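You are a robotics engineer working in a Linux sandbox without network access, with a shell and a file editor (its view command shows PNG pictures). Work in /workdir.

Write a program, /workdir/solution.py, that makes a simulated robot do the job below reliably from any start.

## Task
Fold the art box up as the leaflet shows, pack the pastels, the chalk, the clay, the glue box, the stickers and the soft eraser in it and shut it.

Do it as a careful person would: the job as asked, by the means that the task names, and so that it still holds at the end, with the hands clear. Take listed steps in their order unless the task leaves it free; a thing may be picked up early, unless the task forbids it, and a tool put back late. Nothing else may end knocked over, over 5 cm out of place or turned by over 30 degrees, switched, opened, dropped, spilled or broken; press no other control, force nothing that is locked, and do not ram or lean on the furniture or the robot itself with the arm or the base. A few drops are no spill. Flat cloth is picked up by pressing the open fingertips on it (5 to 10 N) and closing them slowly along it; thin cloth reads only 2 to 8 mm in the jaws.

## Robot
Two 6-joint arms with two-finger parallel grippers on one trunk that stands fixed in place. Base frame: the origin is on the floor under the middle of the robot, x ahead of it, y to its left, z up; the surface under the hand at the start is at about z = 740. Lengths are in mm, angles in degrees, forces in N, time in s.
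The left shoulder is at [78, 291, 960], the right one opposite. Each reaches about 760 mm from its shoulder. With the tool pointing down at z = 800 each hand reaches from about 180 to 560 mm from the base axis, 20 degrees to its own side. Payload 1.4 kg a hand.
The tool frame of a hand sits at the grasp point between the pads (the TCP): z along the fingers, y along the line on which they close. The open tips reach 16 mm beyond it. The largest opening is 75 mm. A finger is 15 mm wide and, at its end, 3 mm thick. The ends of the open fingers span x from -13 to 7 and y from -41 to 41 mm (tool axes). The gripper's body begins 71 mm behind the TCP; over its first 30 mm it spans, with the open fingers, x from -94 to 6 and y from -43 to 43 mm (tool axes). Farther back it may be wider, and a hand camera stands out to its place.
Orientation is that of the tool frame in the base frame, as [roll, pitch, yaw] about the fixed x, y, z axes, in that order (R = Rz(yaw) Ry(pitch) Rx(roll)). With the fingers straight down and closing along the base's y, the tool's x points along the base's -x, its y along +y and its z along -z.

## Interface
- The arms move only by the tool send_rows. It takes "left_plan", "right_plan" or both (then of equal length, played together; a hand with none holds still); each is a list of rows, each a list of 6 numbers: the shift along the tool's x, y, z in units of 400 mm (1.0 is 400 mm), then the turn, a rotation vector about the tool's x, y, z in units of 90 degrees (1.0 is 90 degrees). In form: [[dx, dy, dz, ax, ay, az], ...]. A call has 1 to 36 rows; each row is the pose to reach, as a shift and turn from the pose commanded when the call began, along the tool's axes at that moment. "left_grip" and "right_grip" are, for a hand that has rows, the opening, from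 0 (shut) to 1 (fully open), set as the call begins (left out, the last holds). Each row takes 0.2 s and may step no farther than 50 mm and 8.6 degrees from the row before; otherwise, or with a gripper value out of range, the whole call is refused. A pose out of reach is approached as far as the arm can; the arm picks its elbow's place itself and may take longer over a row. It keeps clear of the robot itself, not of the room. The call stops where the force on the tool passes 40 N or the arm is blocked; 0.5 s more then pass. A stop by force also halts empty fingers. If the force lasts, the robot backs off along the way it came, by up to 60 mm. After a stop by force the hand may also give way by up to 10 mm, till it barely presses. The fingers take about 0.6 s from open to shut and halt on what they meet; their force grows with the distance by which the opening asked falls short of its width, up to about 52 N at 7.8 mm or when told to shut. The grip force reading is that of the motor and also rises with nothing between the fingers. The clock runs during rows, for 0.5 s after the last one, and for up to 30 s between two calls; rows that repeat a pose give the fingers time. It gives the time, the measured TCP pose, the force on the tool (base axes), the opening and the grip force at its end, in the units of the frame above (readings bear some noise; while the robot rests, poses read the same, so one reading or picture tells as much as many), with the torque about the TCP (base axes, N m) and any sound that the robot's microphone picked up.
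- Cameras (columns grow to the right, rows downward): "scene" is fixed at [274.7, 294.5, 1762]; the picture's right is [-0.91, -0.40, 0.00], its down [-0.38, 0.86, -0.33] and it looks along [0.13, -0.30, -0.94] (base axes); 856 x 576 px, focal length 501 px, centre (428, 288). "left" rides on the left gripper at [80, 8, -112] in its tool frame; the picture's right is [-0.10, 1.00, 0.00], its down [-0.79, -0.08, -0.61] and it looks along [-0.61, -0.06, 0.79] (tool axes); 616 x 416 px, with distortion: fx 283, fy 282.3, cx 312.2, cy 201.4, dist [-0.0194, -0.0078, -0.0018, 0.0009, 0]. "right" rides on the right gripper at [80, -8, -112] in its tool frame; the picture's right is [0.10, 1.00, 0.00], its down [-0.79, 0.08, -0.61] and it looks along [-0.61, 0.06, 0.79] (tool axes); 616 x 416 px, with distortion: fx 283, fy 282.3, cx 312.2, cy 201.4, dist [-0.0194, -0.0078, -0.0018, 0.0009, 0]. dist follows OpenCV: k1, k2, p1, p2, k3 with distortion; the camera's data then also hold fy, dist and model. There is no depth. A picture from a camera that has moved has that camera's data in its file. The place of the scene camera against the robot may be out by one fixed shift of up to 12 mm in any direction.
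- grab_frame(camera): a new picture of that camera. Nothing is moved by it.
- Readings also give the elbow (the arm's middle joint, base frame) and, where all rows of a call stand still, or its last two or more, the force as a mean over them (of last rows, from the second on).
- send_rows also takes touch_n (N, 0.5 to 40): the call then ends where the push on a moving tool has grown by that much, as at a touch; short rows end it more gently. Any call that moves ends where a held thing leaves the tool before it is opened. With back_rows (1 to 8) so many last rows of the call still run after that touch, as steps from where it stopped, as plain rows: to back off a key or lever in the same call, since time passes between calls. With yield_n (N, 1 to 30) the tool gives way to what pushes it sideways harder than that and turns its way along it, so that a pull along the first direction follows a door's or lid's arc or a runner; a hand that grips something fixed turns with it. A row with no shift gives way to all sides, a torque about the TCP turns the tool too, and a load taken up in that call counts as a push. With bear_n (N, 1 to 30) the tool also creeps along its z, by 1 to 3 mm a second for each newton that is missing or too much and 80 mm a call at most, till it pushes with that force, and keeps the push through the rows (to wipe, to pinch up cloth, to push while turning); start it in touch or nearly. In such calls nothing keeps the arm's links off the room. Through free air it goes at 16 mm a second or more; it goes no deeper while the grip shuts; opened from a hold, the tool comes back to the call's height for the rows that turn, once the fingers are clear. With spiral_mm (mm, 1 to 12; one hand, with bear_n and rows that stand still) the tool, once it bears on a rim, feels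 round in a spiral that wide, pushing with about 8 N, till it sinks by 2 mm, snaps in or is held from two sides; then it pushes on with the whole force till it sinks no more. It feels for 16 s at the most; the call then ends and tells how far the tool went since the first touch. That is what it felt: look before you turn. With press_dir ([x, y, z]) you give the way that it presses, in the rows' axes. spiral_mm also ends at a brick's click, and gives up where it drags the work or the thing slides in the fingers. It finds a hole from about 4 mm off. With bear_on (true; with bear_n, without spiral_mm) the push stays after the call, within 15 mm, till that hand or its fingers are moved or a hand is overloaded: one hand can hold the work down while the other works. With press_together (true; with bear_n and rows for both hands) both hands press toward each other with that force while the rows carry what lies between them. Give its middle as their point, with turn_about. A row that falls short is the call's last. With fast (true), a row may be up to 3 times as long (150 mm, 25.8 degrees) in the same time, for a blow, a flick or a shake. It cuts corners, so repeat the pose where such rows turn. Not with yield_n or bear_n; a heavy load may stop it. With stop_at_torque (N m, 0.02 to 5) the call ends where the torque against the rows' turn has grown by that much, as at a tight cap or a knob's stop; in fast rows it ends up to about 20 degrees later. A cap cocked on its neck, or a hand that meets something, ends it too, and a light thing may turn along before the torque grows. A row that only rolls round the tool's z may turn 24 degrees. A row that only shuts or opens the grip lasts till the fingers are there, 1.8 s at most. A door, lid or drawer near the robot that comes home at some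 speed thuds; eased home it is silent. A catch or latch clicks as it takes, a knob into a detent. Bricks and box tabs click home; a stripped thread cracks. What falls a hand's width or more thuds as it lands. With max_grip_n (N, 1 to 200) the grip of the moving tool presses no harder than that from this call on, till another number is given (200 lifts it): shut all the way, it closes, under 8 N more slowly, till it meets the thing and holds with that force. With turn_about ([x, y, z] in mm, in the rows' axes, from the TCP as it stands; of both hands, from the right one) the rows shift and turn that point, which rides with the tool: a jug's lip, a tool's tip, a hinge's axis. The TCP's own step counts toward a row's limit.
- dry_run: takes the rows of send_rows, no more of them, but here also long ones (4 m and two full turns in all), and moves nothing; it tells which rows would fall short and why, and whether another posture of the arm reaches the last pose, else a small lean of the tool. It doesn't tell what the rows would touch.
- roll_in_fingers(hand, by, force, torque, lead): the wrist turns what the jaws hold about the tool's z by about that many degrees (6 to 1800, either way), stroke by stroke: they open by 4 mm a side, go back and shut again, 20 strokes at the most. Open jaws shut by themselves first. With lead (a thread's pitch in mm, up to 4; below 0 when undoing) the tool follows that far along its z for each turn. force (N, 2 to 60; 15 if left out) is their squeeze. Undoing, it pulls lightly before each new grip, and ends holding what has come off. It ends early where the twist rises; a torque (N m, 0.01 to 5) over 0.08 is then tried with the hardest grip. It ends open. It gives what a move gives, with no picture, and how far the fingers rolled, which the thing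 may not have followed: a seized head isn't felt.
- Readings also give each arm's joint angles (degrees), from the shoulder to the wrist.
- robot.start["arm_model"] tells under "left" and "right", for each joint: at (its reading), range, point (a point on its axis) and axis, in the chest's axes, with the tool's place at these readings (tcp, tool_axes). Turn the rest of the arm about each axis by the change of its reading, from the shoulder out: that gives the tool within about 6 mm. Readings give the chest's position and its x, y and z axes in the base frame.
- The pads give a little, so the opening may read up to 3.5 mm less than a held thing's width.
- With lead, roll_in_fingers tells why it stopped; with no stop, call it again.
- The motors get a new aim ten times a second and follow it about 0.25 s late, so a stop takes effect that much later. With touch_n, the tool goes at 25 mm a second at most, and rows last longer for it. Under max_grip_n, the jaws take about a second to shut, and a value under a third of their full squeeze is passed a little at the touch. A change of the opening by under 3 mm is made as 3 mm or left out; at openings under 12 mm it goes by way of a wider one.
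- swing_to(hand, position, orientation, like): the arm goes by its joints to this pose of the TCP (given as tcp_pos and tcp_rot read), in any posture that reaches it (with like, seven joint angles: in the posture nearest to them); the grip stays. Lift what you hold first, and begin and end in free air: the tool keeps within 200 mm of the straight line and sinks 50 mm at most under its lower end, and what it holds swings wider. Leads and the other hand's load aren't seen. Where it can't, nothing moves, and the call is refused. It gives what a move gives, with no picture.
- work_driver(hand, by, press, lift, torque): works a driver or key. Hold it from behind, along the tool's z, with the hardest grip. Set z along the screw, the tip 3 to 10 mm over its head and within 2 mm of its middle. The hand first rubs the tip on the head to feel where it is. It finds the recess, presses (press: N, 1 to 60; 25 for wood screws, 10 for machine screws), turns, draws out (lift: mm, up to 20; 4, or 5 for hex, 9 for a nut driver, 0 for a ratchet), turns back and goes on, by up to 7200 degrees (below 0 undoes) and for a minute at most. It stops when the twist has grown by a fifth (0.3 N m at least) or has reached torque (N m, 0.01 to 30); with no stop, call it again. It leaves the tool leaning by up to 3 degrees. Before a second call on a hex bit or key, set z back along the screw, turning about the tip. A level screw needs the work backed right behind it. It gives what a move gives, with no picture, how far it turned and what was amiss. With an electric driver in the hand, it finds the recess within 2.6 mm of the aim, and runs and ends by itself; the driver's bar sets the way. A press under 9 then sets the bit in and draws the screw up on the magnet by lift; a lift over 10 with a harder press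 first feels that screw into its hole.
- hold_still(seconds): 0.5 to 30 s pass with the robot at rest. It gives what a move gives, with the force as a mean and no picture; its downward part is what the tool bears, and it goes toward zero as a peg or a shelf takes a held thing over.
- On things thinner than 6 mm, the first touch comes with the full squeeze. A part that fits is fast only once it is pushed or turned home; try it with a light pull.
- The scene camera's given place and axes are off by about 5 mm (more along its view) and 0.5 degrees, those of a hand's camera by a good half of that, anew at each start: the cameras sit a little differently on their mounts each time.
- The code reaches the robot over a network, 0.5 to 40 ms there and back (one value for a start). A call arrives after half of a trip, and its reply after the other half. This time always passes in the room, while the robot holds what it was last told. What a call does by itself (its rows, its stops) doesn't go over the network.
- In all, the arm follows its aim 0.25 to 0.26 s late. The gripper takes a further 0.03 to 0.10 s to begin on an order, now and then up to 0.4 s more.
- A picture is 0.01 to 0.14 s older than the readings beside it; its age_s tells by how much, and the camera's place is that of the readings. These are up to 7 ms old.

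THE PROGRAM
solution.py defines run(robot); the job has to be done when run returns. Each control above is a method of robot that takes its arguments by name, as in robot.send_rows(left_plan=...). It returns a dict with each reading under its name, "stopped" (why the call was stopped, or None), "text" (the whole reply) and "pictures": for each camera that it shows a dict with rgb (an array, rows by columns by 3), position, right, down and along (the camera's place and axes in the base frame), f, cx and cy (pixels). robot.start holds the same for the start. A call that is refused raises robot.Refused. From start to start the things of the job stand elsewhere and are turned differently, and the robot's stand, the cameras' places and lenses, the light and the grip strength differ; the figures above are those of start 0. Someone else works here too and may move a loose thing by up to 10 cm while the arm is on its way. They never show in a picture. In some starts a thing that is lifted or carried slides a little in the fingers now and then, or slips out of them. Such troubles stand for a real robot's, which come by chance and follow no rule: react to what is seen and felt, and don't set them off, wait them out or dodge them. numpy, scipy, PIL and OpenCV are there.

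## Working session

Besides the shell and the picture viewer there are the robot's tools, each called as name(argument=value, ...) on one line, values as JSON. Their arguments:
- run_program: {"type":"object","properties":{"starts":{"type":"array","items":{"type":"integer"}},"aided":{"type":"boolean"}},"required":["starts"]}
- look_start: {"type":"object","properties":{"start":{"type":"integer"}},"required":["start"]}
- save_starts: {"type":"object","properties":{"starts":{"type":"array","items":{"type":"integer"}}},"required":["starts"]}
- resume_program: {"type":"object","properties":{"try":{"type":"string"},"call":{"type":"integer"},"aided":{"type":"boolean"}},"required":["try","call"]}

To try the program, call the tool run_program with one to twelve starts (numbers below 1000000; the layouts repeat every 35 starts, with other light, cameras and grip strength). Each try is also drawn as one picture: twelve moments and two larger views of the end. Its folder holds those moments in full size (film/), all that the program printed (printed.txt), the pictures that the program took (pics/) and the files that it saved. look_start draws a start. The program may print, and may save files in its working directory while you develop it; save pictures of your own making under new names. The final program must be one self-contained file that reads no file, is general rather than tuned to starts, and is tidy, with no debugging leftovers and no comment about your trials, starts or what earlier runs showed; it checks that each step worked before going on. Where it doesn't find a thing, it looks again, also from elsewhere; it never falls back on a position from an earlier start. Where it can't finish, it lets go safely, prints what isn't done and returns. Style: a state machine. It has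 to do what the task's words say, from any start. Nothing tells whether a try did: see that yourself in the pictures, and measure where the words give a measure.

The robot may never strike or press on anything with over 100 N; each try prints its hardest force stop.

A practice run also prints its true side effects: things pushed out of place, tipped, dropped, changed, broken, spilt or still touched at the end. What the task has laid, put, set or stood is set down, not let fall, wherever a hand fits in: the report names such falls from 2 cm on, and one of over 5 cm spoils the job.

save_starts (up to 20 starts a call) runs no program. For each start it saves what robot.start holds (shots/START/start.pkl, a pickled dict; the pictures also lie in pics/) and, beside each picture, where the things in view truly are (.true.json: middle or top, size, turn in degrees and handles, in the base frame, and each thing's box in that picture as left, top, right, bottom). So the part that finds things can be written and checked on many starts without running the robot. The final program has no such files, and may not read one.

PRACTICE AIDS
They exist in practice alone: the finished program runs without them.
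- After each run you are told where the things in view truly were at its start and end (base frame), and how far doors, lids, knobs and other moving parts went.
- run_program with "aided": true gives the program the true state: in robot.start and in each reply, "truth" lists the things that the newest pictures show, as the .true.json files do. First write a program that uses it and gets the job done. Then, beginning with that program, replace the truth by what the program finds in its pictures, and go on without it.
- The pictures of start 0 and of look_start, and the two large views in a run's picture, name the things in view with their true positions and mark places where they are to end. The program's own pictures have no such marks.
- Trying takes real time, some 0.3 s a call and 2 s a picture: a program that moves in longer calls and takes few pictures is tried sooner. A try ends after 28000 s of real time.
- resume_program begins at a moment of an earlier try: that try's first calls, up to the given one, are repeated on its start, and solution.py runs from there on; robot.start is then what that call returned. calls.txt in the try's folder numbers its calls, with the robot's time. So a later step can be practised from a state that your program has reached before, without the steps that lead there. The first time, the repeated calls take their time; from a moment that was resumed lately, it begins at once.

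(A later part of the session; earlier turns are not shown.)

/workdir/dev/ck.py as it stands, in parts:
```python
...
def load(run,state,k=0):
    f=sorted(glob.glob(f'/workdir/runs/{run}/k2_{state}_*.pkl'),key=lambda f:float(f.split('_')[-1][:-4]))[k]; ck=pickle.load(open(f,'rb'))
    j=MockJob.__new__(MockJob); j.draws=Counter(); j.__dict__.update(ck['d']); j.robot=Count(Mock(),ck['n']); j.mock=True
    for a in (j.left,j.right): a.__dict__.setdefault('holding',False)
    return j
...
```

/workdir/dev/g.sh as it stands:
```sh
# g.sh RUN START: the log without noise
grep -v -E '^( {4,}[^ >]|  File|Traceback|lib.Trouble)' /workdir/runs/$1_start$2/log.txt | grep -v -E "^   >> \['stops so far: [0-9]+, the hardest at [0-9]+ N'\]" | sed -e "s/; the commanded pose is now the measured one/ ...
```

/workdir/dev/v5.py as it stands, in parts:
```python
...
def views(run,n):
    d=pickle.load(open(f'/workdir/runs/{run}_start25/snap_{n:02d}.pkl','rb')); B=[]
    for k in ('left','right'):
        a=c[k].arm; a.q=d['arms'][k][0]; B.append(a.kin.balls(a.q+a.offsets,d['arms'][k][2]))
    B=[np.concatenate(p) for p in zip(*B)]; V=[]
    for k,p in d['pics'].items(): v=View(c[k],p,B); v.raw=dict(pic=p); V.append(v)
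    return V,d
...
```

```bash
cd /workdir; sh dev/g.sh 081 2323 150 | awk '/== set_box/{f=1} f' | grep -v "^  [a-z]* *[a-z ]*: [lr] tip\|CARRY" | head -44 | cut -c1-150; grep -n -B3 -A3 "moved glue" runs/081_start2323/log.txt | cut -c1-130
```

```text
== set_box at call 383, 712 s, cpu 5.6
plan 19 (array([370., -30.]), 10)
SNAP 31 back 0.59 [372. -31.] 10 err [-0.5  4.  -0.3] tilt 0 top=84/87 back=23?
== pack at call 388, 718 s, cpu 1.3
SNAP 32 look 0.61 [373. -29.] 10 err [ 1.4  5.2 -0.4] tilt 0 flap=79/76
  found clay [546.3 316.5 749. ] err [ 2.9 -0.8  0. ] 1 (75, 30, 18) tilt 0 views 2
  pick clay left [1.8 0.8]
  found clay [342.9 -69.  751.8] err [ 1.2 -4.2 -0.2] 1 (75, 30, 18) tilt 0 views 2
  put clay [1.6 1.4]
== pack at call 412, 756 s, cpu 1.4
SNAP 33 look 0.65 [374. -33.] 10 err [1.  1.1 0. ] tilt 0 
  found soft eraser [ 641.4 -364.3  748. ] err [-0.6 -0.7  0. ] -1 (60, 26, 16) tilt 0 views 2
  pick soft eraser right [0.6 5.1]
  found soft eraser [339.5 -71.5 768.8] err [-0.3  4.3 -0.2] -2 (60, 26, 16) tilt 0 views 2
  put soft eraser [4.6 1.9]
== pack at call 432, 787 s, cpu 1.1
SNAP 34 look 0.68 [374. -31.] 10 err [ 1.3  2.8 -0.3] tilt 0 
draw pastels [733. 539.] [559. 493.]
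  found pastels [440.2 437.8 748.5] err [3.  1.5 0.5] 1 (92, 54, 17) tilt 0 views 22
  pick pastels left [309.8   4.7]
  found pastels [441.  437.7 748.5] err [3.8 1.4 0.5] 0 (92, 54, 17) tilt 0 views 2
  pick pastels left [0.8 1.4]
  found pastels [335.   -4.4 751.3] err [ 2.3 -0.6  0.3] 2 (92, 54, 17) tilt 0 views 2
  put pastels [3.6 2.2]
== pack at call 489, 850 s, cpu 4.6
SNAP 35 look 0.63 [375. -34.] 10 err [ 1.9  0.4 -0.1] tilt 0 
draw chalk [801. 390.] [621. 390.]
  found chalk [795.8 389.8 750.5] err [314.4  93.4   0.5] 5 (85, 36, 21) tilt 0 views 22
  pick chalk left [5.6 3.8]
  CLOSE left 0 [482.7 359.4  23. ]
  OFF left [108.9  14.4] call 535 [ -8.6  78.6  53.4  -7.6  76.3 -96. ] [ -8.7  83.4  55.7  -0.7  76.1 -94.6]
  CLOSE left -10 [463.6 359.5  32.3]
  found chalk [795.2 390.1 750.5] err [313.8  93.8   0.5] 5 (85, 36, 21) tilt 0 views 4
  drawn chalk [173.9   3.7]
draw chalk [795. 390.] [615. 390.]
  found chalk [795.7 389.8 750.5] err [314.4  93.5   0.5] 5 (85, 36, 21) tilt 0 views 22
  pick chalk left [0.6 0.1]
  CLOSE left 0 [486.1 359.5  23. ]
  OFF left [109.3  14.3] call 583 [ -8.6  79.5  51.3  -6.1  76.4 -96. ] [ -8.7  84.5  53.5   0.5  76.2 -94.6]
  CLOSE left -12 [466.3 359.5  32.3]
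  found chalk [795.1 390.1 750.5] err [313.7  93.7   0.5] 5 (85, 36, 21) tilt 0 views 4
  drawn chalk [179.9   0.1]
draw chalk [795. 390.] [615. 390.]
  found chalk [795.7 389.8 750.5] err [314.4  93.5   0.5] 5 (85, 36, 21) tilt 0 views 22
66-SNAP 10 near_front_ear 0.45 [394. -91.] -16 err [-2.1  4.3 -0.2] tilt 0 nfe=66/85
67-  evidence [[32.0, 69.0]]
68-  lost 0.51
69:  moved glue box [ 783. -345.] [ 803. -345.]
70-SNAP 11 near_front_ear 0.42 [394. -91.] -16 err [-1.9  4.2 -0.3] tilt 0 nfe=84
71-  evidence [[35.0, 77.0]]
72-SNAP 12 near_front_ear 0.62 [394. -91.] -16 err [-2.   4.3 -0.2] tilt 0 nfe=85
```

```bash
cd /workdir; sh dev/g.sh 081 2323 330 | head -4; cd dev; cat > q32.py <<'EOF'
import sys,pickle,cv2,numpy as np
R=pickle.load(open(f'/workdir/runs/{sys.argv[1]}/views.pkl','rb')); print(len(R),[r['cam'][0] for r in R])
ims=[cv2.resize(np.ascontiguousarray(R[int(k)]['pic']['rgb'][:,:,::-1]),(616,416)) for k in sys.argv[2:]]
cv2.imwrite('/tmp/a.png',np.vstack([np.hstack(ims[i:i+2]) for i in range(0,len(ims),2)]))
EOF
python3 q32.py 081_start2323 2 5 3 4
```

```text
blank [ 446.8 -113.1] 5.4 err [-3.2 -4.1] -0.6 offsets [ 0.3  0.7 -0.   2.6  0.7 -1.2 -0.4 -1.9  0.1 -0.1 -0.2] [ 0.4  0.   0.4 -1.2  1.3 -1.9 -2.4 -3.3 -1.1  0.1 -0.3]
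things [('past', (292, 99, 6, 17)), ('glue', (352, 41, 2, 20)), ('stic', (-4, -5, 0, 20)), ('chal', (310, 91, 5, 21)), ('clay', (-2, -3, 1, 18)), ('soft', (-4, -4, 4, 16))]
table [300.   -2.6] -0.5 [(array([-0., -1.,  0.]), np.float64(524.850095771327))]
== plan_work at call 69, 112 s, cpu 27.7
36 ['l', 'r', 's', 'l', 'r', 'l', 'r', 's', 'l', 'r', 's', 'l', 'r', 's', 'r', 'r', 'r', 'r', 'r', 'l', 'l', 'l', 'l', 'l', 'l', 'r', 's', 'l', 'r', 's', 'l', 'r', 's', 'l', 'r', 's']
```

View /tmp/a.png

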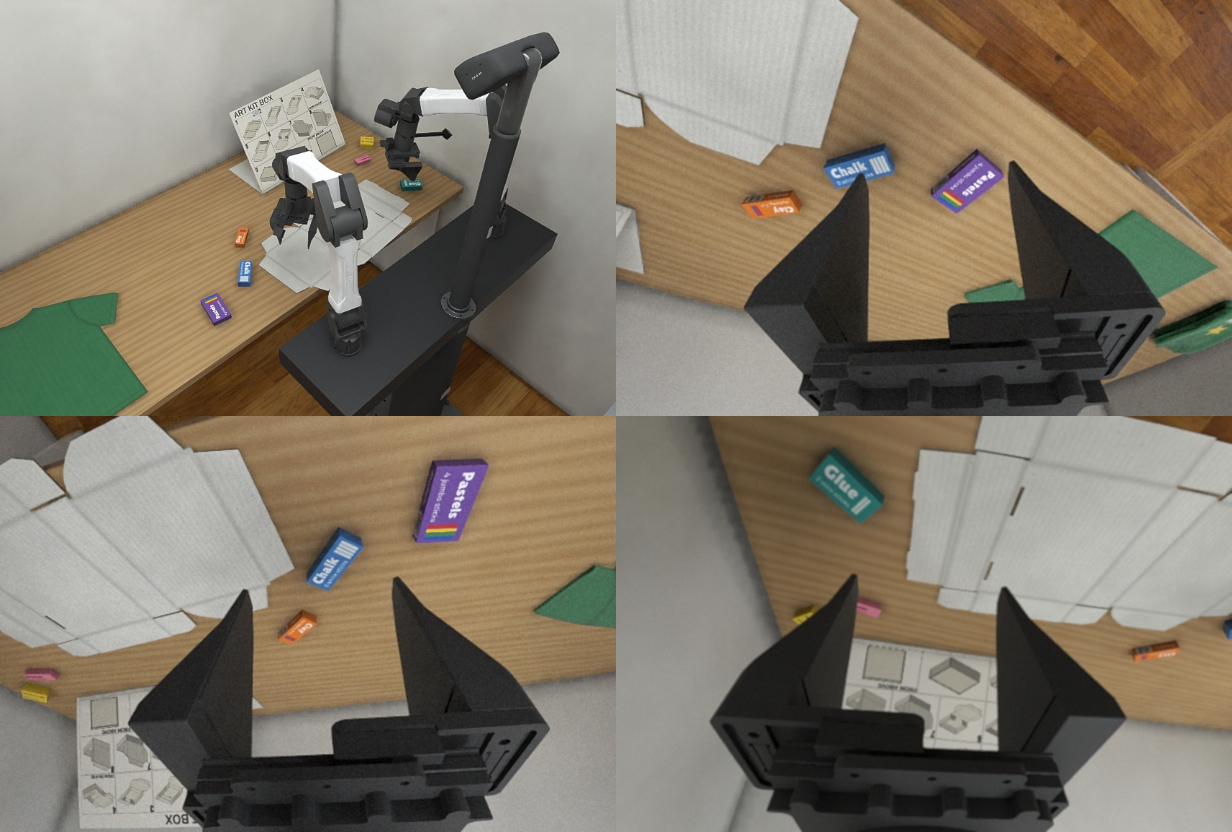

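```bash
cd /workdir; ls; wc -l src/*.py; df -h . | tail -1; ls runs | tail -15
```

```text
bak
dev
pics
runs
shots
solution.py
src
start0
   147 src/a_math.py
   133 src/b_arm.py
    96 src/c_box.py
   140 src/d_view.py
   232 src/e_track.py
   232 src/e_where.py
   257 src/f_body.py
   325 src/h_moves.py
   243 src/i_survey.py
   529 src/j_work.py
   527 src/k_job.py
  2861 total
/dev/vda        252G   37G   45G  45% /
078_start2247
079_start2215
080_start2221
081_start2310
081_start2312
081_start2313
081_start2316
081_start2318
081_start2322
081_start2323
081_start2324
081_start2325
081_start2334
081_start2338
081_start2344
```

```bash
cd /workdir; cat src/i_survey.py
```

```text
# ---------------------------------------------------------------- looking round

# where the left hand stands to look round (x, y, heading, pitch); the right one stands opposite, but not as far out
STATIONS = ((330, 230, -55, 5), (350, 300, -5, 15), (340, 310, 40, 5), (260, 470, 15, 0), (320, 310, -10, -15))
MORE_STATIONS = ((430, 330, 25, 10), (440, 200, -20, 5), (280, 320, 70, -10), (400, 330, -40, -10))


class Lost(Trouble):
    """The pictures do not show the box near where it was."""


class Lookout(Body):
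    """Finds the box, the things and the table, and keeps track of them."""
    table = None
    strays = frozenset()  # the things that have been noticed to lie elsewhere than they did

    def rest(self, arm):
        """Takes an arm out of the way, to its own side."""
        if gap(arm.goal, REST[arm.side]).max() > 1:
            self.travel(arm, REST[arm.side])

    def look_round(self, stations):
        """Pictures of the whole table, from both hands and from the scene camera."""
        views = []
        for x, y, heading, pitch in stations:
            for arm in (self.left, self.right):
                out, turn = (y, heading) if arm.name == 'left' or y < 400 else (330, 0)
                station = pose([x, -out * arm.kin.sign, 965], hand_down(-turn * arm.kin.sign, pitch))
                if self.margin(arm, [station], OPEN)[0] > 0:
                    with contextlib.suppress(NoWay):
                        self.travel(arm, station, OPEN)
            views += [self.see(self.left.camera), self.see(self.right.camera)]
            views += [self.see(self.scene)] if abs(heading) > 5 else []
        return views

    def look_at_blank(self, arm, count=5):
        """Pictures of the blank's corners from postures that differ as much as they can."""
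        random = np.random.default_rng(0)
        corners = [app(self.box.floor, [x, y, 0]) for x in (-110, 110) for y in (-120, 120)]
        poses = np.array([tip_at(corners[k % 4], hand_down(*random.uniform([-100, -30, -30], [100, 30, 30])),
                                 (-20, 0, random.uniform(130, 220))) for k in range(600)])
        poses = poses[self.margin(arm, poses, OPEN, touching=()) > 20]
        postures, chosen = arm.solve(poses)[0], []
        spacing = np.linalg.norm(postures - postures.mean(0), axis=1)
        for _ in range(min(count, len(poses))):
            chosen.append(spacing.argmax())
            spacing = np.linalg.norm(postures[:, None] - postures[chosen], axis=-1).min(1)
        views = []
        while chosen:
            chosen.sort(key=lambda k: -np.linalg.norm(postures[k] - arm.q))
            self.travel(arm, poses[chosen.pop()])
            views.append(self.see(arm.camera))
        self.rest(arm)
        return views

    def look(self, doubt=ON_TABLE, earlier=(), **ranges):
        """Brings the box up to date from all three cameras; if its edges are not where they were, it is sought anew."""
        before = self.box
        if doubt is not IN_HAND:
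            self.box = self.box.but(on_table(*self.box.floor[:2, 3], yaw_of(self.box.floor)))
        self.views = [self.see(camera) for camera in (self.scene, self.left.camera, self.right.camera)] + list(earlier)
        box = track(self.box, self.views, ranges, doubt).box
        share = borne_out(box, self.views)
        if share < 0.55 and doubt is not IN_HAND:
            self.log('  lost', round(share, 2))
            for view in self.views:
                view.pose = view.expected()
            other = track(locate(self.box, self.views), self.views, ranges, 2.5 * ON_TABLE).box
            box = other if borne_out(other, self.views) > share + 0.1 else box
            if borne_out(box, self.views) < 0.35:
                raise Lost('the box is not where it was')
        self.box = box
        self.blocks.update({name: Block(box.floor @ inv(before.floor) @ block.pose, block.size)
                            for name, block in self.blocks.items() if name in THINGS and before.holds(block)})
        self.notice_moves(self.views)

    def notice_moves(self, views):
        """Finds again the things on the table that some pictures show to have moved; tells whether there are any."""
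        moved = {}
        for name, before in self.blocks.items():
            if name in THINGS and not self.box.holds(before) and has_left(name, before, views):
                block = find_thing(name, self.table.crop(views, self.box), self.box, self.things(but=name), cells_near(before, 130))
                if block and block.size == before.size and gap(block.pose, before.pose)[0] > 20:
                    moved[name] = block
                    self.log('  moved', name, before.pose[:2, 3].round(), block.pose[:2, 3].round())
        self.blocks.update(moved)
        self.strays = self.strays.union(moved)
        return bool(moved)

    def seek_box(self):
        """Looks all round for a box that has strayed far."""
        self.box = locate(self.box, self.look_round(STATIONS), 3)
        for arm in (self.left, self.right):
            self.rest(arm)

    def vantage(self, arm, middle, sights, shun, roam=0):
        """A pose, unlike those of the views in shun, from which the hand's camera best sees something round a point.

        For a view, sights gives each part's points that are in sight and how many it has in all.
        """
        random = np.random.default_rng(len(shun))
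        poses = np.array([tip_at(middle, hand_down(*random.uniform([-130, -25, -25], [130, 30, 25])),
                                 random.uniform([-20, -40, 90], [30, 40, 210])) for _ in range(300)])
        poses[:, :2, 3] += random.uniform(-roam, roam, (len(poses), 2))
        poses = poses[self.margin(arm, poses, OPEN, touching=()) > 15][:60]
        partner, view = self.other(arm), copy.copy(arm.camera.latest)
        centres, radii = partner.kin.balls(partner.q, partner.opening)

        def worth(T):
            view.pose, shares = T @ arm.camera.seat, []
            for points, count in sights(view):
                rays, balls = points - view.pose[:3, 3], centres - view.pose[:3, 3]
                along = np.clip(rays @ balls.T / (rays ** 2).sum(1, keepdims=True), 0, 1)
                shares.append(np.sqrt((np.linalg.norm(along[..., None] * rays[:, None] - balls, axis=-1) > radii + 12).all(1).sum() / count))
            alike = sum(np.exp(-np.linalg.norm(view.pose[:3, 3] - other.pose[:3, 3]) / 80) for other in shun)
            return np.mean(shares) + min(shares) - alike - gap(T, arm.pose) @ [0.0005, 0.002]

        return max(poses, key=worth, default=arm.pose)

    def face_panels(self, arm, ranges, shun=()):
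        """Takes a hand to where its camera sees some panels wherever they are in their ranges."""
        states = [self.box] + [self.box.but(**{name: ends[k] for name, ends in ranges.items()}) for k in (0, 1)]

        def sights(view):
            return [(edges.points[edges.panel == k], (RIM_PANEL == k).sum()) for box in states
                    for edges in [visible_edges(box, view, np.isin(NAMES, list(ranges)))] for k in map(NAMES.index, ranges)]

        self.travel(arm, self.vantage(arm, np.mean([box.corners(name).mean(0) for box in states for name in ranges], 0), sights, shun), OPEN)

    def face_thing(self, arm, name, shun=()):
        """Takes a hand to where its camera sees a thing and the room round it."""
        block = self.blocks[name]
        points = np.vstack([Block(block.pose, np.add(block.size, [more, more, 0])).corners() for more in (0, 12, 24)])

        def sights(view):
            sight = in_sight(view, block.pose[:3, 3], self.box, self.things(but=name))
            return [(points[sample(sight, view.project(points)[None])[0] > 0.5], len(points))]

        self.travel(arm, self.vantage(arm, block.pose[:3, 3], sights, shun), OPEN)

    def look_at_gap(self, views):
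        """Pictures of the part of the table within reach that the views show least of."""
        points = np.dstack([GRID, np.full(GRID.shape[:2], TABLE + 10)])
        arms = self.left, self.right
        wanted = (self.table.top() & ~footprint(self.box) & (TRUNK.room(points + [0, 0, 100], 0) > 0)
                  & (np.minimum(*(stretch(arm, points) for arm in arms)) < 320))
        wanted = wanted / (1 + from_above(self.table.crop(views, self.box), [1] * len(views))[1]) ** 2
        middle = points.reshape(-1, 3)[cv2.GaussianBlur(wanted, (0, 0), 25 / CELL).argmax()]
        spots = points[(wanted > wanted.max() / 3) & (np.linalg.norm(points - middle, axis=-1) < 120)][::5]
        arm = min(arms, key=lambda arm: np.linalg.norm(middle - arm.kin.base))

        def sights(view):
            open_to_view = TRUNK.room(np.linspace(spots, view.pose[:3, 3], 12), 5).min(0) > 0
            return [(spots[open_to_view & (sample(view.free, view.project(spots)[None])[0] > 0.5)], len(spots))]

        found = []
        with contextlib.suppress(NoWay):
            for _ in range(2 * bool(len(spots))):
                self.travel(arm, self.vantage(arm, middle, sights, found + views[-2:], 150), OPEN)
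                found.append(self.see(arm.camera))
        return found

    def inspect(self, arm, doubt=ON_TABLE, **ranges):
        """Measures some creases with the help of a free hand, from one place after another till they are seen well."""
        earlier, expected = [], self.box.angles
        for _ in range(3):
            self.box = self.box.but(**expected)
            self.face_panels(arm, ranges, earlier)
            self.look(doubt, earlier, **ranges)
            earlier.append(arm.camera.latest)
            evidence = [support(self.box, self.views, np.isin(NAMES, name)) for name in ranges]
            self.log('  evidence', np.round(evidence).tolist())
            if all(found > max(0.5 * count, 8) for found, count in evidence):
                return

    def things(self, but=None):
        return [block for name, block in self.blocks.items() if name in THINGS and name != but]

    def find_near(self, name, views, looks):
        """A thing that is near where it was, from these pictures and at least so many looks of the nearer hand."""
        before, near = self.blocks[name], cells_near(self.blocks[name], 160)
        arm = min((self.left, self.right), key=lambda arm: gap(arm.pose, before.pose)[0])
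        for look in range(4):
            if look:
                with contextlib.suppress(NoWay):
                    self.face_thing(arm, name, [view for view in views if view.camera is arm.camera])
                views += [self.see(arm.camera), self.see(self.scene)]
            if look >= looks:
                block = find_thing(name, self.table.crop(views, self.box), self.box, self.things(but=name), near, before.pose[2, 3] - TABLE)
                if block and (lies_flat(block, self.things(but=name)) or look > 1):
                    return block
        return None

    def search(self, names, views, rounds, where):
        """These things as they are found in the cells where, looking from more places while one is missing."""
        found, others = {}, [block for name, block in self.blocks.items() if name in THINGS and name not in names]
        for stations in (*rounds, None, None):
            if len(found) < len(names):
                views += self.look_at_gap(views) if stations is None else self.look_round(stations)
                cropped = self.table.crop(views, self.box)
                blocks = {name: find_thing(name, cropped, self.box, others, where) for name in names if name not in found}
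                found.update({name: block for name, block in blocks.items() if block})
        for arm in (self.left, self.right):
            self.rest(arm)
        return found

    def find_again(self, name, views=(), looks=0):
        """Brings a thing up to date: from close by if it is near where it was, else by looking all round."""
        views = list(views)
        block = self.find_near(name, views, looks) if name in self.blocks else None
        block = block or self.search([name], views, (STATIONS, MORE_STATIONS), self.table.top()).get(name)
        self.found(name, views, block)
        if block is None:
            if name in self.blocks and not self.box.holds(self.blocks[name]):
                del self.blocks[name]
            raise Trouble(f'the {name} is not to be seen')
        self.blocks[name] = block

    def survey(self):
        for arm in (self.left, self.right):
            self.anchor(arm)
        views = self.look_round(STATIONS)
        self.record(views)
        blank = find_blank(views)
        if blank is None:
            views += self.look_round(MORE_STATIONS)
            blank = find_blank(views)
        if blank is None:
            raise Trouble('the flat box is not to be seen')
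        if blank.floor[1, 1] < 0 and self.mirror == 1:
            self.reset(-1)
            return 'survey'
        self.box = blank
        self.table = self.blocks['table'] = Table(views, blank, [])
        views += self.look_at_blank(self.right) + self.look_at_blank(self.left)
        self.box = calibrate(blank, views, 2)[0]
        self.record(views)
        self.blocks.update(self.search(THINGS, views, ((), MORE_STATIONS), self.table.top() & ~footprint(self.box)))
        self.table = self.blocks['table'] = Table(views, self.box, self.things())
        self.record(views)
        return 'plan_work'
```

```bash
cd /workdir; cat src/e_where.py src/d_view.py
```

```text
# ---------------------------------------------------------------- finding things on the table

CELL = 4
GRID = np.stack(np.meshgrid(np.arange(-20, 900, CELL), np.arange(-820, 820, CELL), indexing='ij'), -1).astype(float)
Thing = namedtuple('Thing', 'size hue')
THINGS = {
    'pastels': Thing((92, 54, 17), (0.08, 0.8)),
    'glue box': Thing((72, 40, 20), (-0.85, 0.29)),
    'stickers': Thing((50, 50, 20), (-0.03, -0.74)),
    'chalk': Thing((85, 36, 21), (-0.62, 0.7)),
    'clay': Thing((75, 30, 18), (0.36, -0.36)),
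    'soft eraser': Thing((60, 26, 16), (0.3, 0.45)),
}


def from_above(views, images, height=0):
    """For each cell of the table: the images' mean value there, and how many of the views see it."""
    total = seen = 0
    for view, image in zip(views, images):
        points = np.dstack([GRID, np.full(GRID.shape[:2], TABLE + height)])
        pixels, steep = view.project(points), np.clip(-4 * unit(points - view.pose[:3, 3])[..., 2] - 0.6, 0, 1)
        total, seen = total + steep * sample(image * view.free, pixels), seen + steep * sample(view.free, pixels)
    return (total / (seen + 0.3)).astype(np.float32), seen


def footprint(box, margin=0):
    """The cells that lie under the box or within margin of it."""
    cells = np.zeros(GRID.shape[:2], np.uint8)
    for name in NAMES:
        corners = (box.corners(name)[:, :2] - GRID[0, 0]) / CELL
        cv2.fillConvexPoly(cells, np.round(corners[:, ::-1]).astype(np.int32), 1)
    return ndimage.distance_transform_edt(1 - cells) * CELL <= margin


def blank_guesses(views):
    """The places that look like card of the flat blank's shape amid wood, the likeliest first."""
    middle, half, boxes = np.array(GRID.shape[:2]) // 2, 100, []
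    shape = Box(on_table(*GRID[tuple(middle)], 0))
    inner, outer = (footprint(shape, margin)[tuple(slice(k - half, k + half + 1) for k in middle)] for margin in (0, 30))
    kernel = (inner / inner.sum() - (outer ^ inner) / (outer ^ inner).sum()).astype(np.float32)
    for names in (['scene'], ['left'], ['right'], ['scene', 'left', 'right']):
        some = [view for view in views if view.camera.name in names]
        evidence, guesses = from_above(some, [view.blank for view in some])[0], []
        for yaw in range(-180, 180, 4):
            turned = cv2.warpAffine(kernel, cv2.getRotationMatrix2D((half, half), yaw, 1), kernel.shape)
            score = cv2.filter2D(evidence, -1, turned, borderType=cv2.BORDER_CONSTANT) * (GRID[..., 0] < 650)
            guesses.append((score.max(), *GRID.reshape(-1, 2)[score.argmax()], yaw))
        best = max(guesses)
        reverse = max(guess for guess in guesses if abs(wrap(guess[3] - best[3])) > 120)
        boxes += [Box(on_table(*guess[1:])) for guess in (best, reverse)]
    return sorted(boxes, key=lambda box: -sum(max(swivel(box, view, 10)[1], 0) for view in views))


def find_blank(views):
    """The flat blank, with the cameras calibrated on it; None if the pictures do not bear out any guess."""
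    for box in blank_guesses(views)[:4]:
        for view in views:
            view.camera.mount = np.zeros(6)
            if view.camera.arm:
                view.camera.arm.kin = Kinematics(view.camera.arm.side, 0 * ARM_DOUBT)
        for doubt in (10, 6, 3):
            box, sighted = calibrate(box, views, doubt)
        if len(sighted) > 0.6 * len(views):
            return box
    return None


class Table:
    """The table's front edge, the walls round the table and what stands on it."""
    LEAN = 0.3  # how far the leaflet leans back for each mm of its height

    def __init__(self, views, blank, things):
        wood, seen = from_above([view.only(1) for view in views], (view.like((0, 0), 0.15) for view in views))
        known = footprint(blank, 12)
        for block in things:
            known |= block.room(np.dstack([GRID, np.full(known.shape, block.pose[2, 3])]), 0) < 25
        votes = np.where(known, 0, (wood - 0.45) * np.minimum(seen, 1))
        self.pose = self.front_edge(votes, blank)
        x, y = np.moveaxis(app(inv(self.pose), np.dstack([GRID, 0 * seen]))[..., :2], -1, 0)
        bare = ndimage.binary_opening((wood * seen > 0.6) | (wood > 0.5) | known, np.ones((3, 3))) & (x > 0)
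        parts = ndimage.label(bare)[0]
        bare = parts == np.bincount(parts[parts > 0]).argmax()
        self.walls = []
        for across, normal in ((x, (1, 0, 0)), (y, (0, 1, 0)), (-y, (0, -1, 0))):
            end = np.percentile(across[bare], 99.9)
            beyond = (across > end + 10) & (across < end + 40) & (x > 0) & (seen > 0.5)
            if beyond.sum() > 100:
                self.walls.append((self.pose[:3, :3] @ normal, end + self.pose[:3, 3] @ self.pose[:3, :3] @ normal))
        clutter = ndimage.binary_opening(~bare & (x > 60) & (seen > 0.5), np.ones((17, 17)))
        self.clearance = CELL * np.float32(ndimage.distance_transform_edt(~clutter) - ndimage.distance_transform_edt(clutter))

    @staticmethod
    def front_edge(votes, blank):
        """The frame, with x into the table, on the line with the most wood behind it and the least before it."""
        near, best = np.linalg.norm(GRID - blank.floor[:2, 3], axis=-1) < 600, (-np.inf, None)
        for yaw in np.arange(-70, 70, 0.5):
            ahead = np.array([cos(yaw), sin(yaw)])
            depths = np.arange(100, max(blank.floor[:2, 3] @ ahead, 200), 2)
            score = np.correlate(np.histogram(GRID[near] @ ahead, depths, weights=votes[near])[0], np.repeat([-1, 1], 20), 'same')
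            if score.max() > best[0]:
                best = score.max(), pose([*depths[score.argmax()] * ahead, TABLE], Rz(yaw))
        return best[1]

    def depth(self, points):
        """How far behind the front edge each point lies."""
        return (points[..., :2] - self.pose[:2, 3]) @ self.pose[:2, 0]

    def top(self):
        """The cells between the front edge and the walls."""
        return np.all([self.depth(GRID) > 10] + [GRID @ normal[:2] < end + 15 for normal, end in self.walls], 0)

    def crop(self, views, box):
        """The same views without what lies before the table's edge, but for the box."""
        blocks = Block(self.pose @ pose([1003, 0, 0]), (2000, 4000, 1)), Block(up(box.floor, 25), (203, 173, 50))
        return [view.only(np.maximum(*map(view.meets, blocks))) for view in views]

    def room(self, centres, radii):
        cells = np.clip(np.round((centres[..., :2] - GRID[0, 0]) / CELL).astype(int), 0, np.array(GRID.shape[:2]) - 1)
        room = self.clearance[cells[..., 0], cells[..., 1]] + self.LEAN * np.clip(centres[..., 2] - radii - TABLE, 0, 100)
        for normal, end in self.walls:
            room = np.minimum(room, end - centres @ normal)
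        return room - radii


COMPASS = np.stack([cos(np.arange(0, 360, 15)), sin(np.arange(0, 360, 15))])


def coloured(view, name):
    """1 for the pixels that have a thing's own colour, full or washed out."""
    hue = np.float32(THINGS[name].hue)
    reach = min(0.55 * np.linalg.norm(hue), 0.55 * np.linalg.norm(hue - CARD_HUE) + 0.05, 0.4)
    return ((view.like(hue, reach) + view.like(0.65 * hue, 0.45 * reach)) * view.free > 0).astype(np.uint8)


def in_sight(view, point, box, blocks):
    """1 for the pixels in which neither the robot, the box nor one of the blocks hides what lies round a point."""
    eye, hidden = view.pose[:3, 3], np.zeros(view.free.shape, np.uint8)
    shapes = [box.corners(name) for name in NAMES if app(inv(box[name]), [eye, point])[:, 2].prod() < 0]
    for block in blocks:
        local = app(inv(block.pose), [eye, point]) / block.size
        if not ((local.min(0) > 0.5) | (local.max(0) < -0.5)).any():
            shapes.append(block.corners())
    for corners in shapes:
        if app(inv(view.pose), corners)[:, 2].min() > 20:
            cv2.fillConvexPoly(hidden, cv2.convexHull(view.project(corners).astype(np.int32)), 1)
    return view.free * (1 - hidden)


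Patch = namedtuple('Patch', 'view rim scale')  # the scale is in pixels per mm


def patch_round(view, mask, point, length):
    """What has a thing's colour round a point; None if that is too little."""
    scale = view.focal[0] / np.linalg.norm(point - view.pose[:3, 3])
    size = int(6 * scale) // 2 * 2 + 3
    patches = cv2.morphologyEx(cv2.morphologyEx(mask, cv2.MORPH_CLOSE, np.ones((size, size))), cv2.MORPH_OPEN, np.ones((3, 3)))
    _, labels, stats, middles = cv2.connectedComponentsWithStats(patches)
    areas = stats[:, 4] / scale ** 2
    near = (np.linalg.norm(middles - view.project(point), axis=1) < (length / 2 + 20) * scale) & (areas > 60) & (areas < 9000)
    if areas[near].sum() < 400:
        return None
    return Patch(view, np.vstack(cv2.findContours(near[labels].astype(np.uint8), cv2.RETR_EXTERNAL, cv2.CHAIN_APPROX_NONE)[0])[:, 0], scale)


def fit_thing(size, patches, point, box, blocks):
    """How badly a thing of this size at the height of a point fits the patches, and the thing as it fits best."""
    shapes, best = [], (np.inf, None)
    for view, rim, scale in patches:
        sight = cv2.erode(in_sight(view, point + [0, 0, size[2] / 2], box, blocks), np.ones((int(2 * scale) * 2 + 7,) * 2))
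        reaches = rim @ COMPASS
        whole = reaches[sight[rim[:, 1], rim[:, 0]] < 0.5].max(0, initial=-np.inf) < reaches.max(0) - 8 * scale
        if whole.sum() > 6:
            shapes.append((view, reaches.max(0), whole, scale))
    if max((whole.sum() for _, _, whole, _ in shapes), default=0) < 14:
        return best

    def lying(x, size):
        return Block(pose([*x[:2], point[2] + size[2] / 2], Rz(x[2])), size)

    def misses(x, size):
        corners = lying(x, size).corners()
        gaps = [((view.project(corners) @ COMPASS).max(0) - reach, whole, scale) for view, reach, whole, scale in shapes]
        return np.concatenate([np.where(whole, gap, np.minimum(gap, 0)) / (0.5 + scale) for gap, whole, scale in gaps])

    middle = optimize.least_squares(lambda x: misses([*x, 0], (size[1],) * 2 + size[2:]), point[:2], loss='soft_l1', max_nfev=8).x
    for order, doubt in (((0, 1, 2), 1), ((0, 2, 1), 2), ((1, 2, 0), 2)):
        faces = tuple(size[k] for k in order)
        yaw = min(range(0, 180, 15), key=lambda yaw: np.abs(misses([*middle, yaw], faces)).sum())
        fit = optimize.least_squares(misses, [*middle, yaw], loss='cauchy', f_scale=2, args=(faces,), max_nfev=25)
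        miss = doubt * np.minimum(np.abs(fit.fun), 6).sum() / sum(whole.sum() for _, _, whole, _ in shapes)
        if miss < best[0]:
            best = miss, lying(fit.x, faces)
    return best


def lies_flat(block, blocks):
    """Whether a thing lies by itself on the table or the box's floor, or else on one of the blocks."""
    if block.bottom() < TABLE + 4:
        return all(other.room(block.outline(), 0).min() > -6 for other in blocks)
    return any(abs(other.top() - block.bottom()) < 1 and other.room(block.pose[:3, 3] - [0, 0, block.size[2] / 2], 0) < 4 for other in blocks)


def has_left(name, block, views):
    """Whether none of some pictures shows a thing's colour where it lay."""
    points = block.outline()[None] + [0, 0, block.size[2] / 2]
    return all(sample(coloured(view, name), view.project(points)).mean() < 0.1 for view in views)


def cells_near(block, reach):
    return np.linalg.norm(GRID - block.pose[:2, 3], axis=-1) < reach


def find_thing(name, views, box, blocks=(), where=True, height=10):
    """A thing in one of the cells where, at about that height, amid the box and blocks; None if not seen clearly."""
    size, masks = THINGS[name].size, [coloured(view, name) for view in views]
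    share = from_above(views, masks, height)[0]
    score = (cv2.GaussianBlur(share, (0, 0), 12 / CELL) - cv2.GaussianBlur(share, (0, 0), 45 / CELL)
             - 3 * cv2.dilate(np.maximum(cv2.blur(share, (30, 30)) - 0.45, 0), np.ones((41, 41)))) * where
    peaks = sorted(np.argwhere((score > 0.12) & (score == cv2.dilate(score, np.ones((21, 21))))).tolist(), key=lambda k: -score[tuple(k)])
    best = 3.2, None
    for point in (np.r_[GRID[tuple(k)], TABLE + height] for k in peaks[:4]):
        patches = list(filter(None, (patch_round(view, mask, point, size[0]) for view, mask in zip(views, masks))))
        levels = [TABLE + CARD * (outside(box.corners('floor')[:, :2], point) < 0)]
        levels += [block.top() for block in blocks if block.room(point, 0) < size[0]]
        for level in levels + [TABLE + 12, TABLE + 30, TABLE + 50]:
            if level in levels or best[0] > 1.5:
                miss, block = fit_thing(size, patches, np.r_[point[:2], level], box, blocks)
                miss = miss if block and lies_flat(block, blocks) else 1.3 * miss + 0.5
                best = min(best, (miss, block), key=lambda fit: fit[0])
    return best[1]


# ---------------------------------------------------------------- pictures

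# A hue is (log red / green, log blue / green). All but the wood's own are taken relative to the table's wood.
WOOD_HUE, CARD_HUE = np.array([0.21, -0.34]), np.array([-0.2, 0.29])


def twist(v):
    """The motion of a small shift and a turn in degrees."""
    return pose(v[:3], rotv(np.radians(v[3:])))


def untwist(T):
    return np.r_[T[:3, 3], np.degrees(logr(T[:3, :3]))]


def sample(image, pixels):
    """An image's values at a grid of places between its pixels."""
    return cv2.remap(image, pixels.astype(np.float32), None, cv2.INTER_LINEAR, borderMode=cv2.BORDER_CONSTANT)


def reflected(picture):
    """A picture and its camera's data as they would be in the mirrored room."""
    flip, rgb = np.array([1, -1, 1]), picture['rgb'][:, ::-1]
    return {**picture, 'rgb': rgb, 'cx': rgb.shape[1] - 1 - picture['cx'], 'position': picture['position'] * flip,
            'along': picture['along'] * flip, 'right': -picture['right'] * flip,
            'dist': picture.get('dist', np.zeros(5)) * [1, 1, 1, -1, 1]}


class Camera:
    """A camera, what its given place is off by, and the hue that wood has in its pictures."""

    def __init__(self, name, arm=None):
        self.name, self.arm, self.mount, self.wood = name, arm, np.zeros(6), None
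        self.seat = self.latest = None  # its pose in the tool frame, and its latest view
        self.wobble = np.repeat([1.5, 0.35] if arm else [0.7, 0.05], 3)  # how far off a single picture may be


class View:
    """A picture, the pose that it was taken from, and which of its pixels are not hidden by the robot."""

    def __init__(self, camera, picture, balls):
        self.camera, self.q = camera, camera.arm and camera.arm.q
        self.given = pose(picture['position'], aim(picture['along'], picture['right']))
        self.focal = np.array([picture['f'], picture.get('fy', picture['f'])])
        self.centre, self.distortion = np.array([picture['cx'], picture['cy']]), picture.get('dist', np.zeros(5))
        self.pose = self.expected()
        if camera.arm:
            camera.seat = inv(camera.arm.kin.forward(self.q)) @ self.pose
        camera.latest = self
        rgb = np.ascontiguousarray(picture['rgb'], np.float32)
        self.blue = cv2.GaussianBlur(rgb[..., 2], (0, 0), 0.7)
        red, light, blue = cv2.split(np.log(cv2.GaussianBlur(rgb, (0, 0), 1) + 4))
        hue = cv2.merge([red - light, blue - light])
        self.free = self.clear_of(*balls, light)
        if camera.wood is None:
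            camera.wood = self.wood_hue(hue)
        self.hue = (hue - camera.wood).astype(np.float16)
        self.card, wood = self.like(CARD_HUE, 0.3), self.like((0, 0), 0.15)
        light -= np.median(np.r_[light[::4, ::4][wood[::4, ::4] > 0.9], 4.8])
        self.blank = (self.card * np.clip(light / 0.15 + 1, 0, 1) - wood).astype(np.float16)  # 1 on lit card, -1 on wood

    def expected(self, mount=None, kin=None):
        """The camera's pose by the calibration."""
        arm, T = self.camera.arm, self.given @ twist(self.camera.mount if mount is None else mount)
        return T if arm is None else (kin or arm.kin).forward(self.q) @ inv(arm.plain.forward(self.q)) @ T

    def wood_hue(self, hue):
        """The hue, near the usual one, that much of the table ahead has, with the card's hue beside it."""
        pixels = self.project(np.stack(np.meshgrid(range(350, 700, 8), range(-400, 400, 8), [TABLE]), -1)[:, :, 0])
        hues = sample(hue, pixels)[sample(self.free, pixels) > 0.9]

        def near(middle, radius):
            return hues[np.linalg.norm(hues - middle, axis=1) < radius]

        wood = max(WOOD_HUE + list(itertools.product(np.arange(-0.2, 0.21, 0.02), repeat=2)),
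                   key=lambda wood: len(near(wood, 0.04)) ** 0.5 + 0.7 * len(near(wood + CARD_HUE, 0.05)) ** 0.5)
        return np.median(np.vstack([near(wood, 0.06), wood]), 0)

    def like(self, hue, reach):
        """For each pixel 1 if it has this hue, falling to 0 at reach from it."""
        return np.clip(1.5 - 1.5 * cv2.magnitude(*cv2.split(self.hue - np.float32(hue))) / reach, 0, 1)

    def project(self, points):
        """The pixels of points; far outside the picture for what is behind the camera."""
        x, y, z = np.moveaxis(app(inv(self.pose), points), -1, 0)
        x, y = np.where(z > 20, x / np.maximum(z, 20), 9), y / np.maximum(z, 20)
        k1, k2, p1, p2, k3 = self.distortion
        r = np.minimum(x * x + y * y, 3)
        gain = 1 + r * (k1 + r * (k2 + r * k3))
        bent = x * gain + 2 * p1 * x * y + p2 * (r + 2 * x * x), y * gain + p1 * (r + 2 * y * y) + 2 * p2 * x * y
        return np.stack(bent, -1) * self.focal + self.centre

    def meets(self, block):
        """1 for the pixels whose rays meet a block."""
        height, width = self.blue.shape
        flat = (np.stack(np.meshgrid(np.arange(1.5, width, 4), np.arange(1.5, height, 4)), -1) - self.centre) / self.focal
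        r, T = (flat ** 2).sum(-1), inv(block.pose) @ self.pose
        rays = np.dstack([flat, 1 + r * (self.distortion[0] + r * self.distortion[1])]) @ T[:3, :3].T
        ends = np.array([(side * np.asarray(block.size) / 2 - T[:3, 3]) / rays for side in (-1, 1)])
        return cv2.resize(np.float32(ends.max(0).min(-1) > np.maximum(ends.min(0).max(-1), 0)), (width, height))

    def only(self, pixels):
        """The same view with only these pixels, less those that the trunk hides."""
        view = copy.copy(self)
        view.free = self.free * (pixels - self.meets(Block(TRUNK.pose, np.add(TRUNK.size, 8))) > 0.5)
        return view

    def clear_of(self, centres, radii, light):
        """1 for the pixels that show neither these balls, nor the dark parts next to them, nor the trunk."""
        hidden = np.zeros(self.blue.shape, np.uint8)
        hulls = self.project(centres[:, None] + np.where(radii > 30, 1.3 * radii, radii)[:, None, None] * SPHERE)
        for hull in hulls[app(inv(self.pose), centres)[:, 2] - radii > 20]:
            cv2.fillConvexPoly(hidden, cv2.convexHull(hull.astype(np.int32)), 1)
        if self.camera.arm:
            dark = light < np.median(light[hidden > 0]) + 0.45
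            hidden |= cv2.morphologyEx(cv2.dilate(hidden, np.ones((61, 61))) & dark, cv2.MORPH_OPEN, np.ones((5, 5)))
        slab = self.project(TRUNK.corners())
        if np.abs(slab).max() < 2000:
            cv2.fillConvexPoly(hidden, cv2.convexHull(slab.astype(np.int32)), 1)
        hidden = cv2.morphologyEx(hidden, cv2.MORPH_CLOSE, np.ones((13, 13)))
        return cv2.erode(1 - hidden, np.ones((7, 7)), borderValue=0).astype(np.float32)

    def steps_across(self, pixels, normals, radius, outline=False):
        """How strong an edge of card there is at each whole pixel within radius along each normal.

        With outline, only edges count that have something else than card beyond them.
        """
        line = pixels[:, None] + np.arange(-radius - 4, radius + 5)[:, None] * normals[:, None]
        along = normals[:, None, ::-1] * [1.5, -1.5]
        blue = (sample(self.blue, line - along) + sample(self.blue, line) + sample(self.blue, line + along)) / 3
        card, free = sample(self.card, line), sample(self.free, line)
        drop = (blue[:, 2:-4] - blue[:, 4:-2]) / (np.maximum(blue[:, :-6], blue[:, 6:]) + 10)
        if outline:
            drop = np.maximum(drop, 0) * np.clip(1.3 - card[:, 6:], 0, 1)
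        return np.maximum(drop, -0.7 * drop) * card[:, :-6] * free[:, :-6] * free[:, 6:]


SPHERE = unit([p for p in itertools.product((-1, 0, 1), repeat=3) if any(p)])
```

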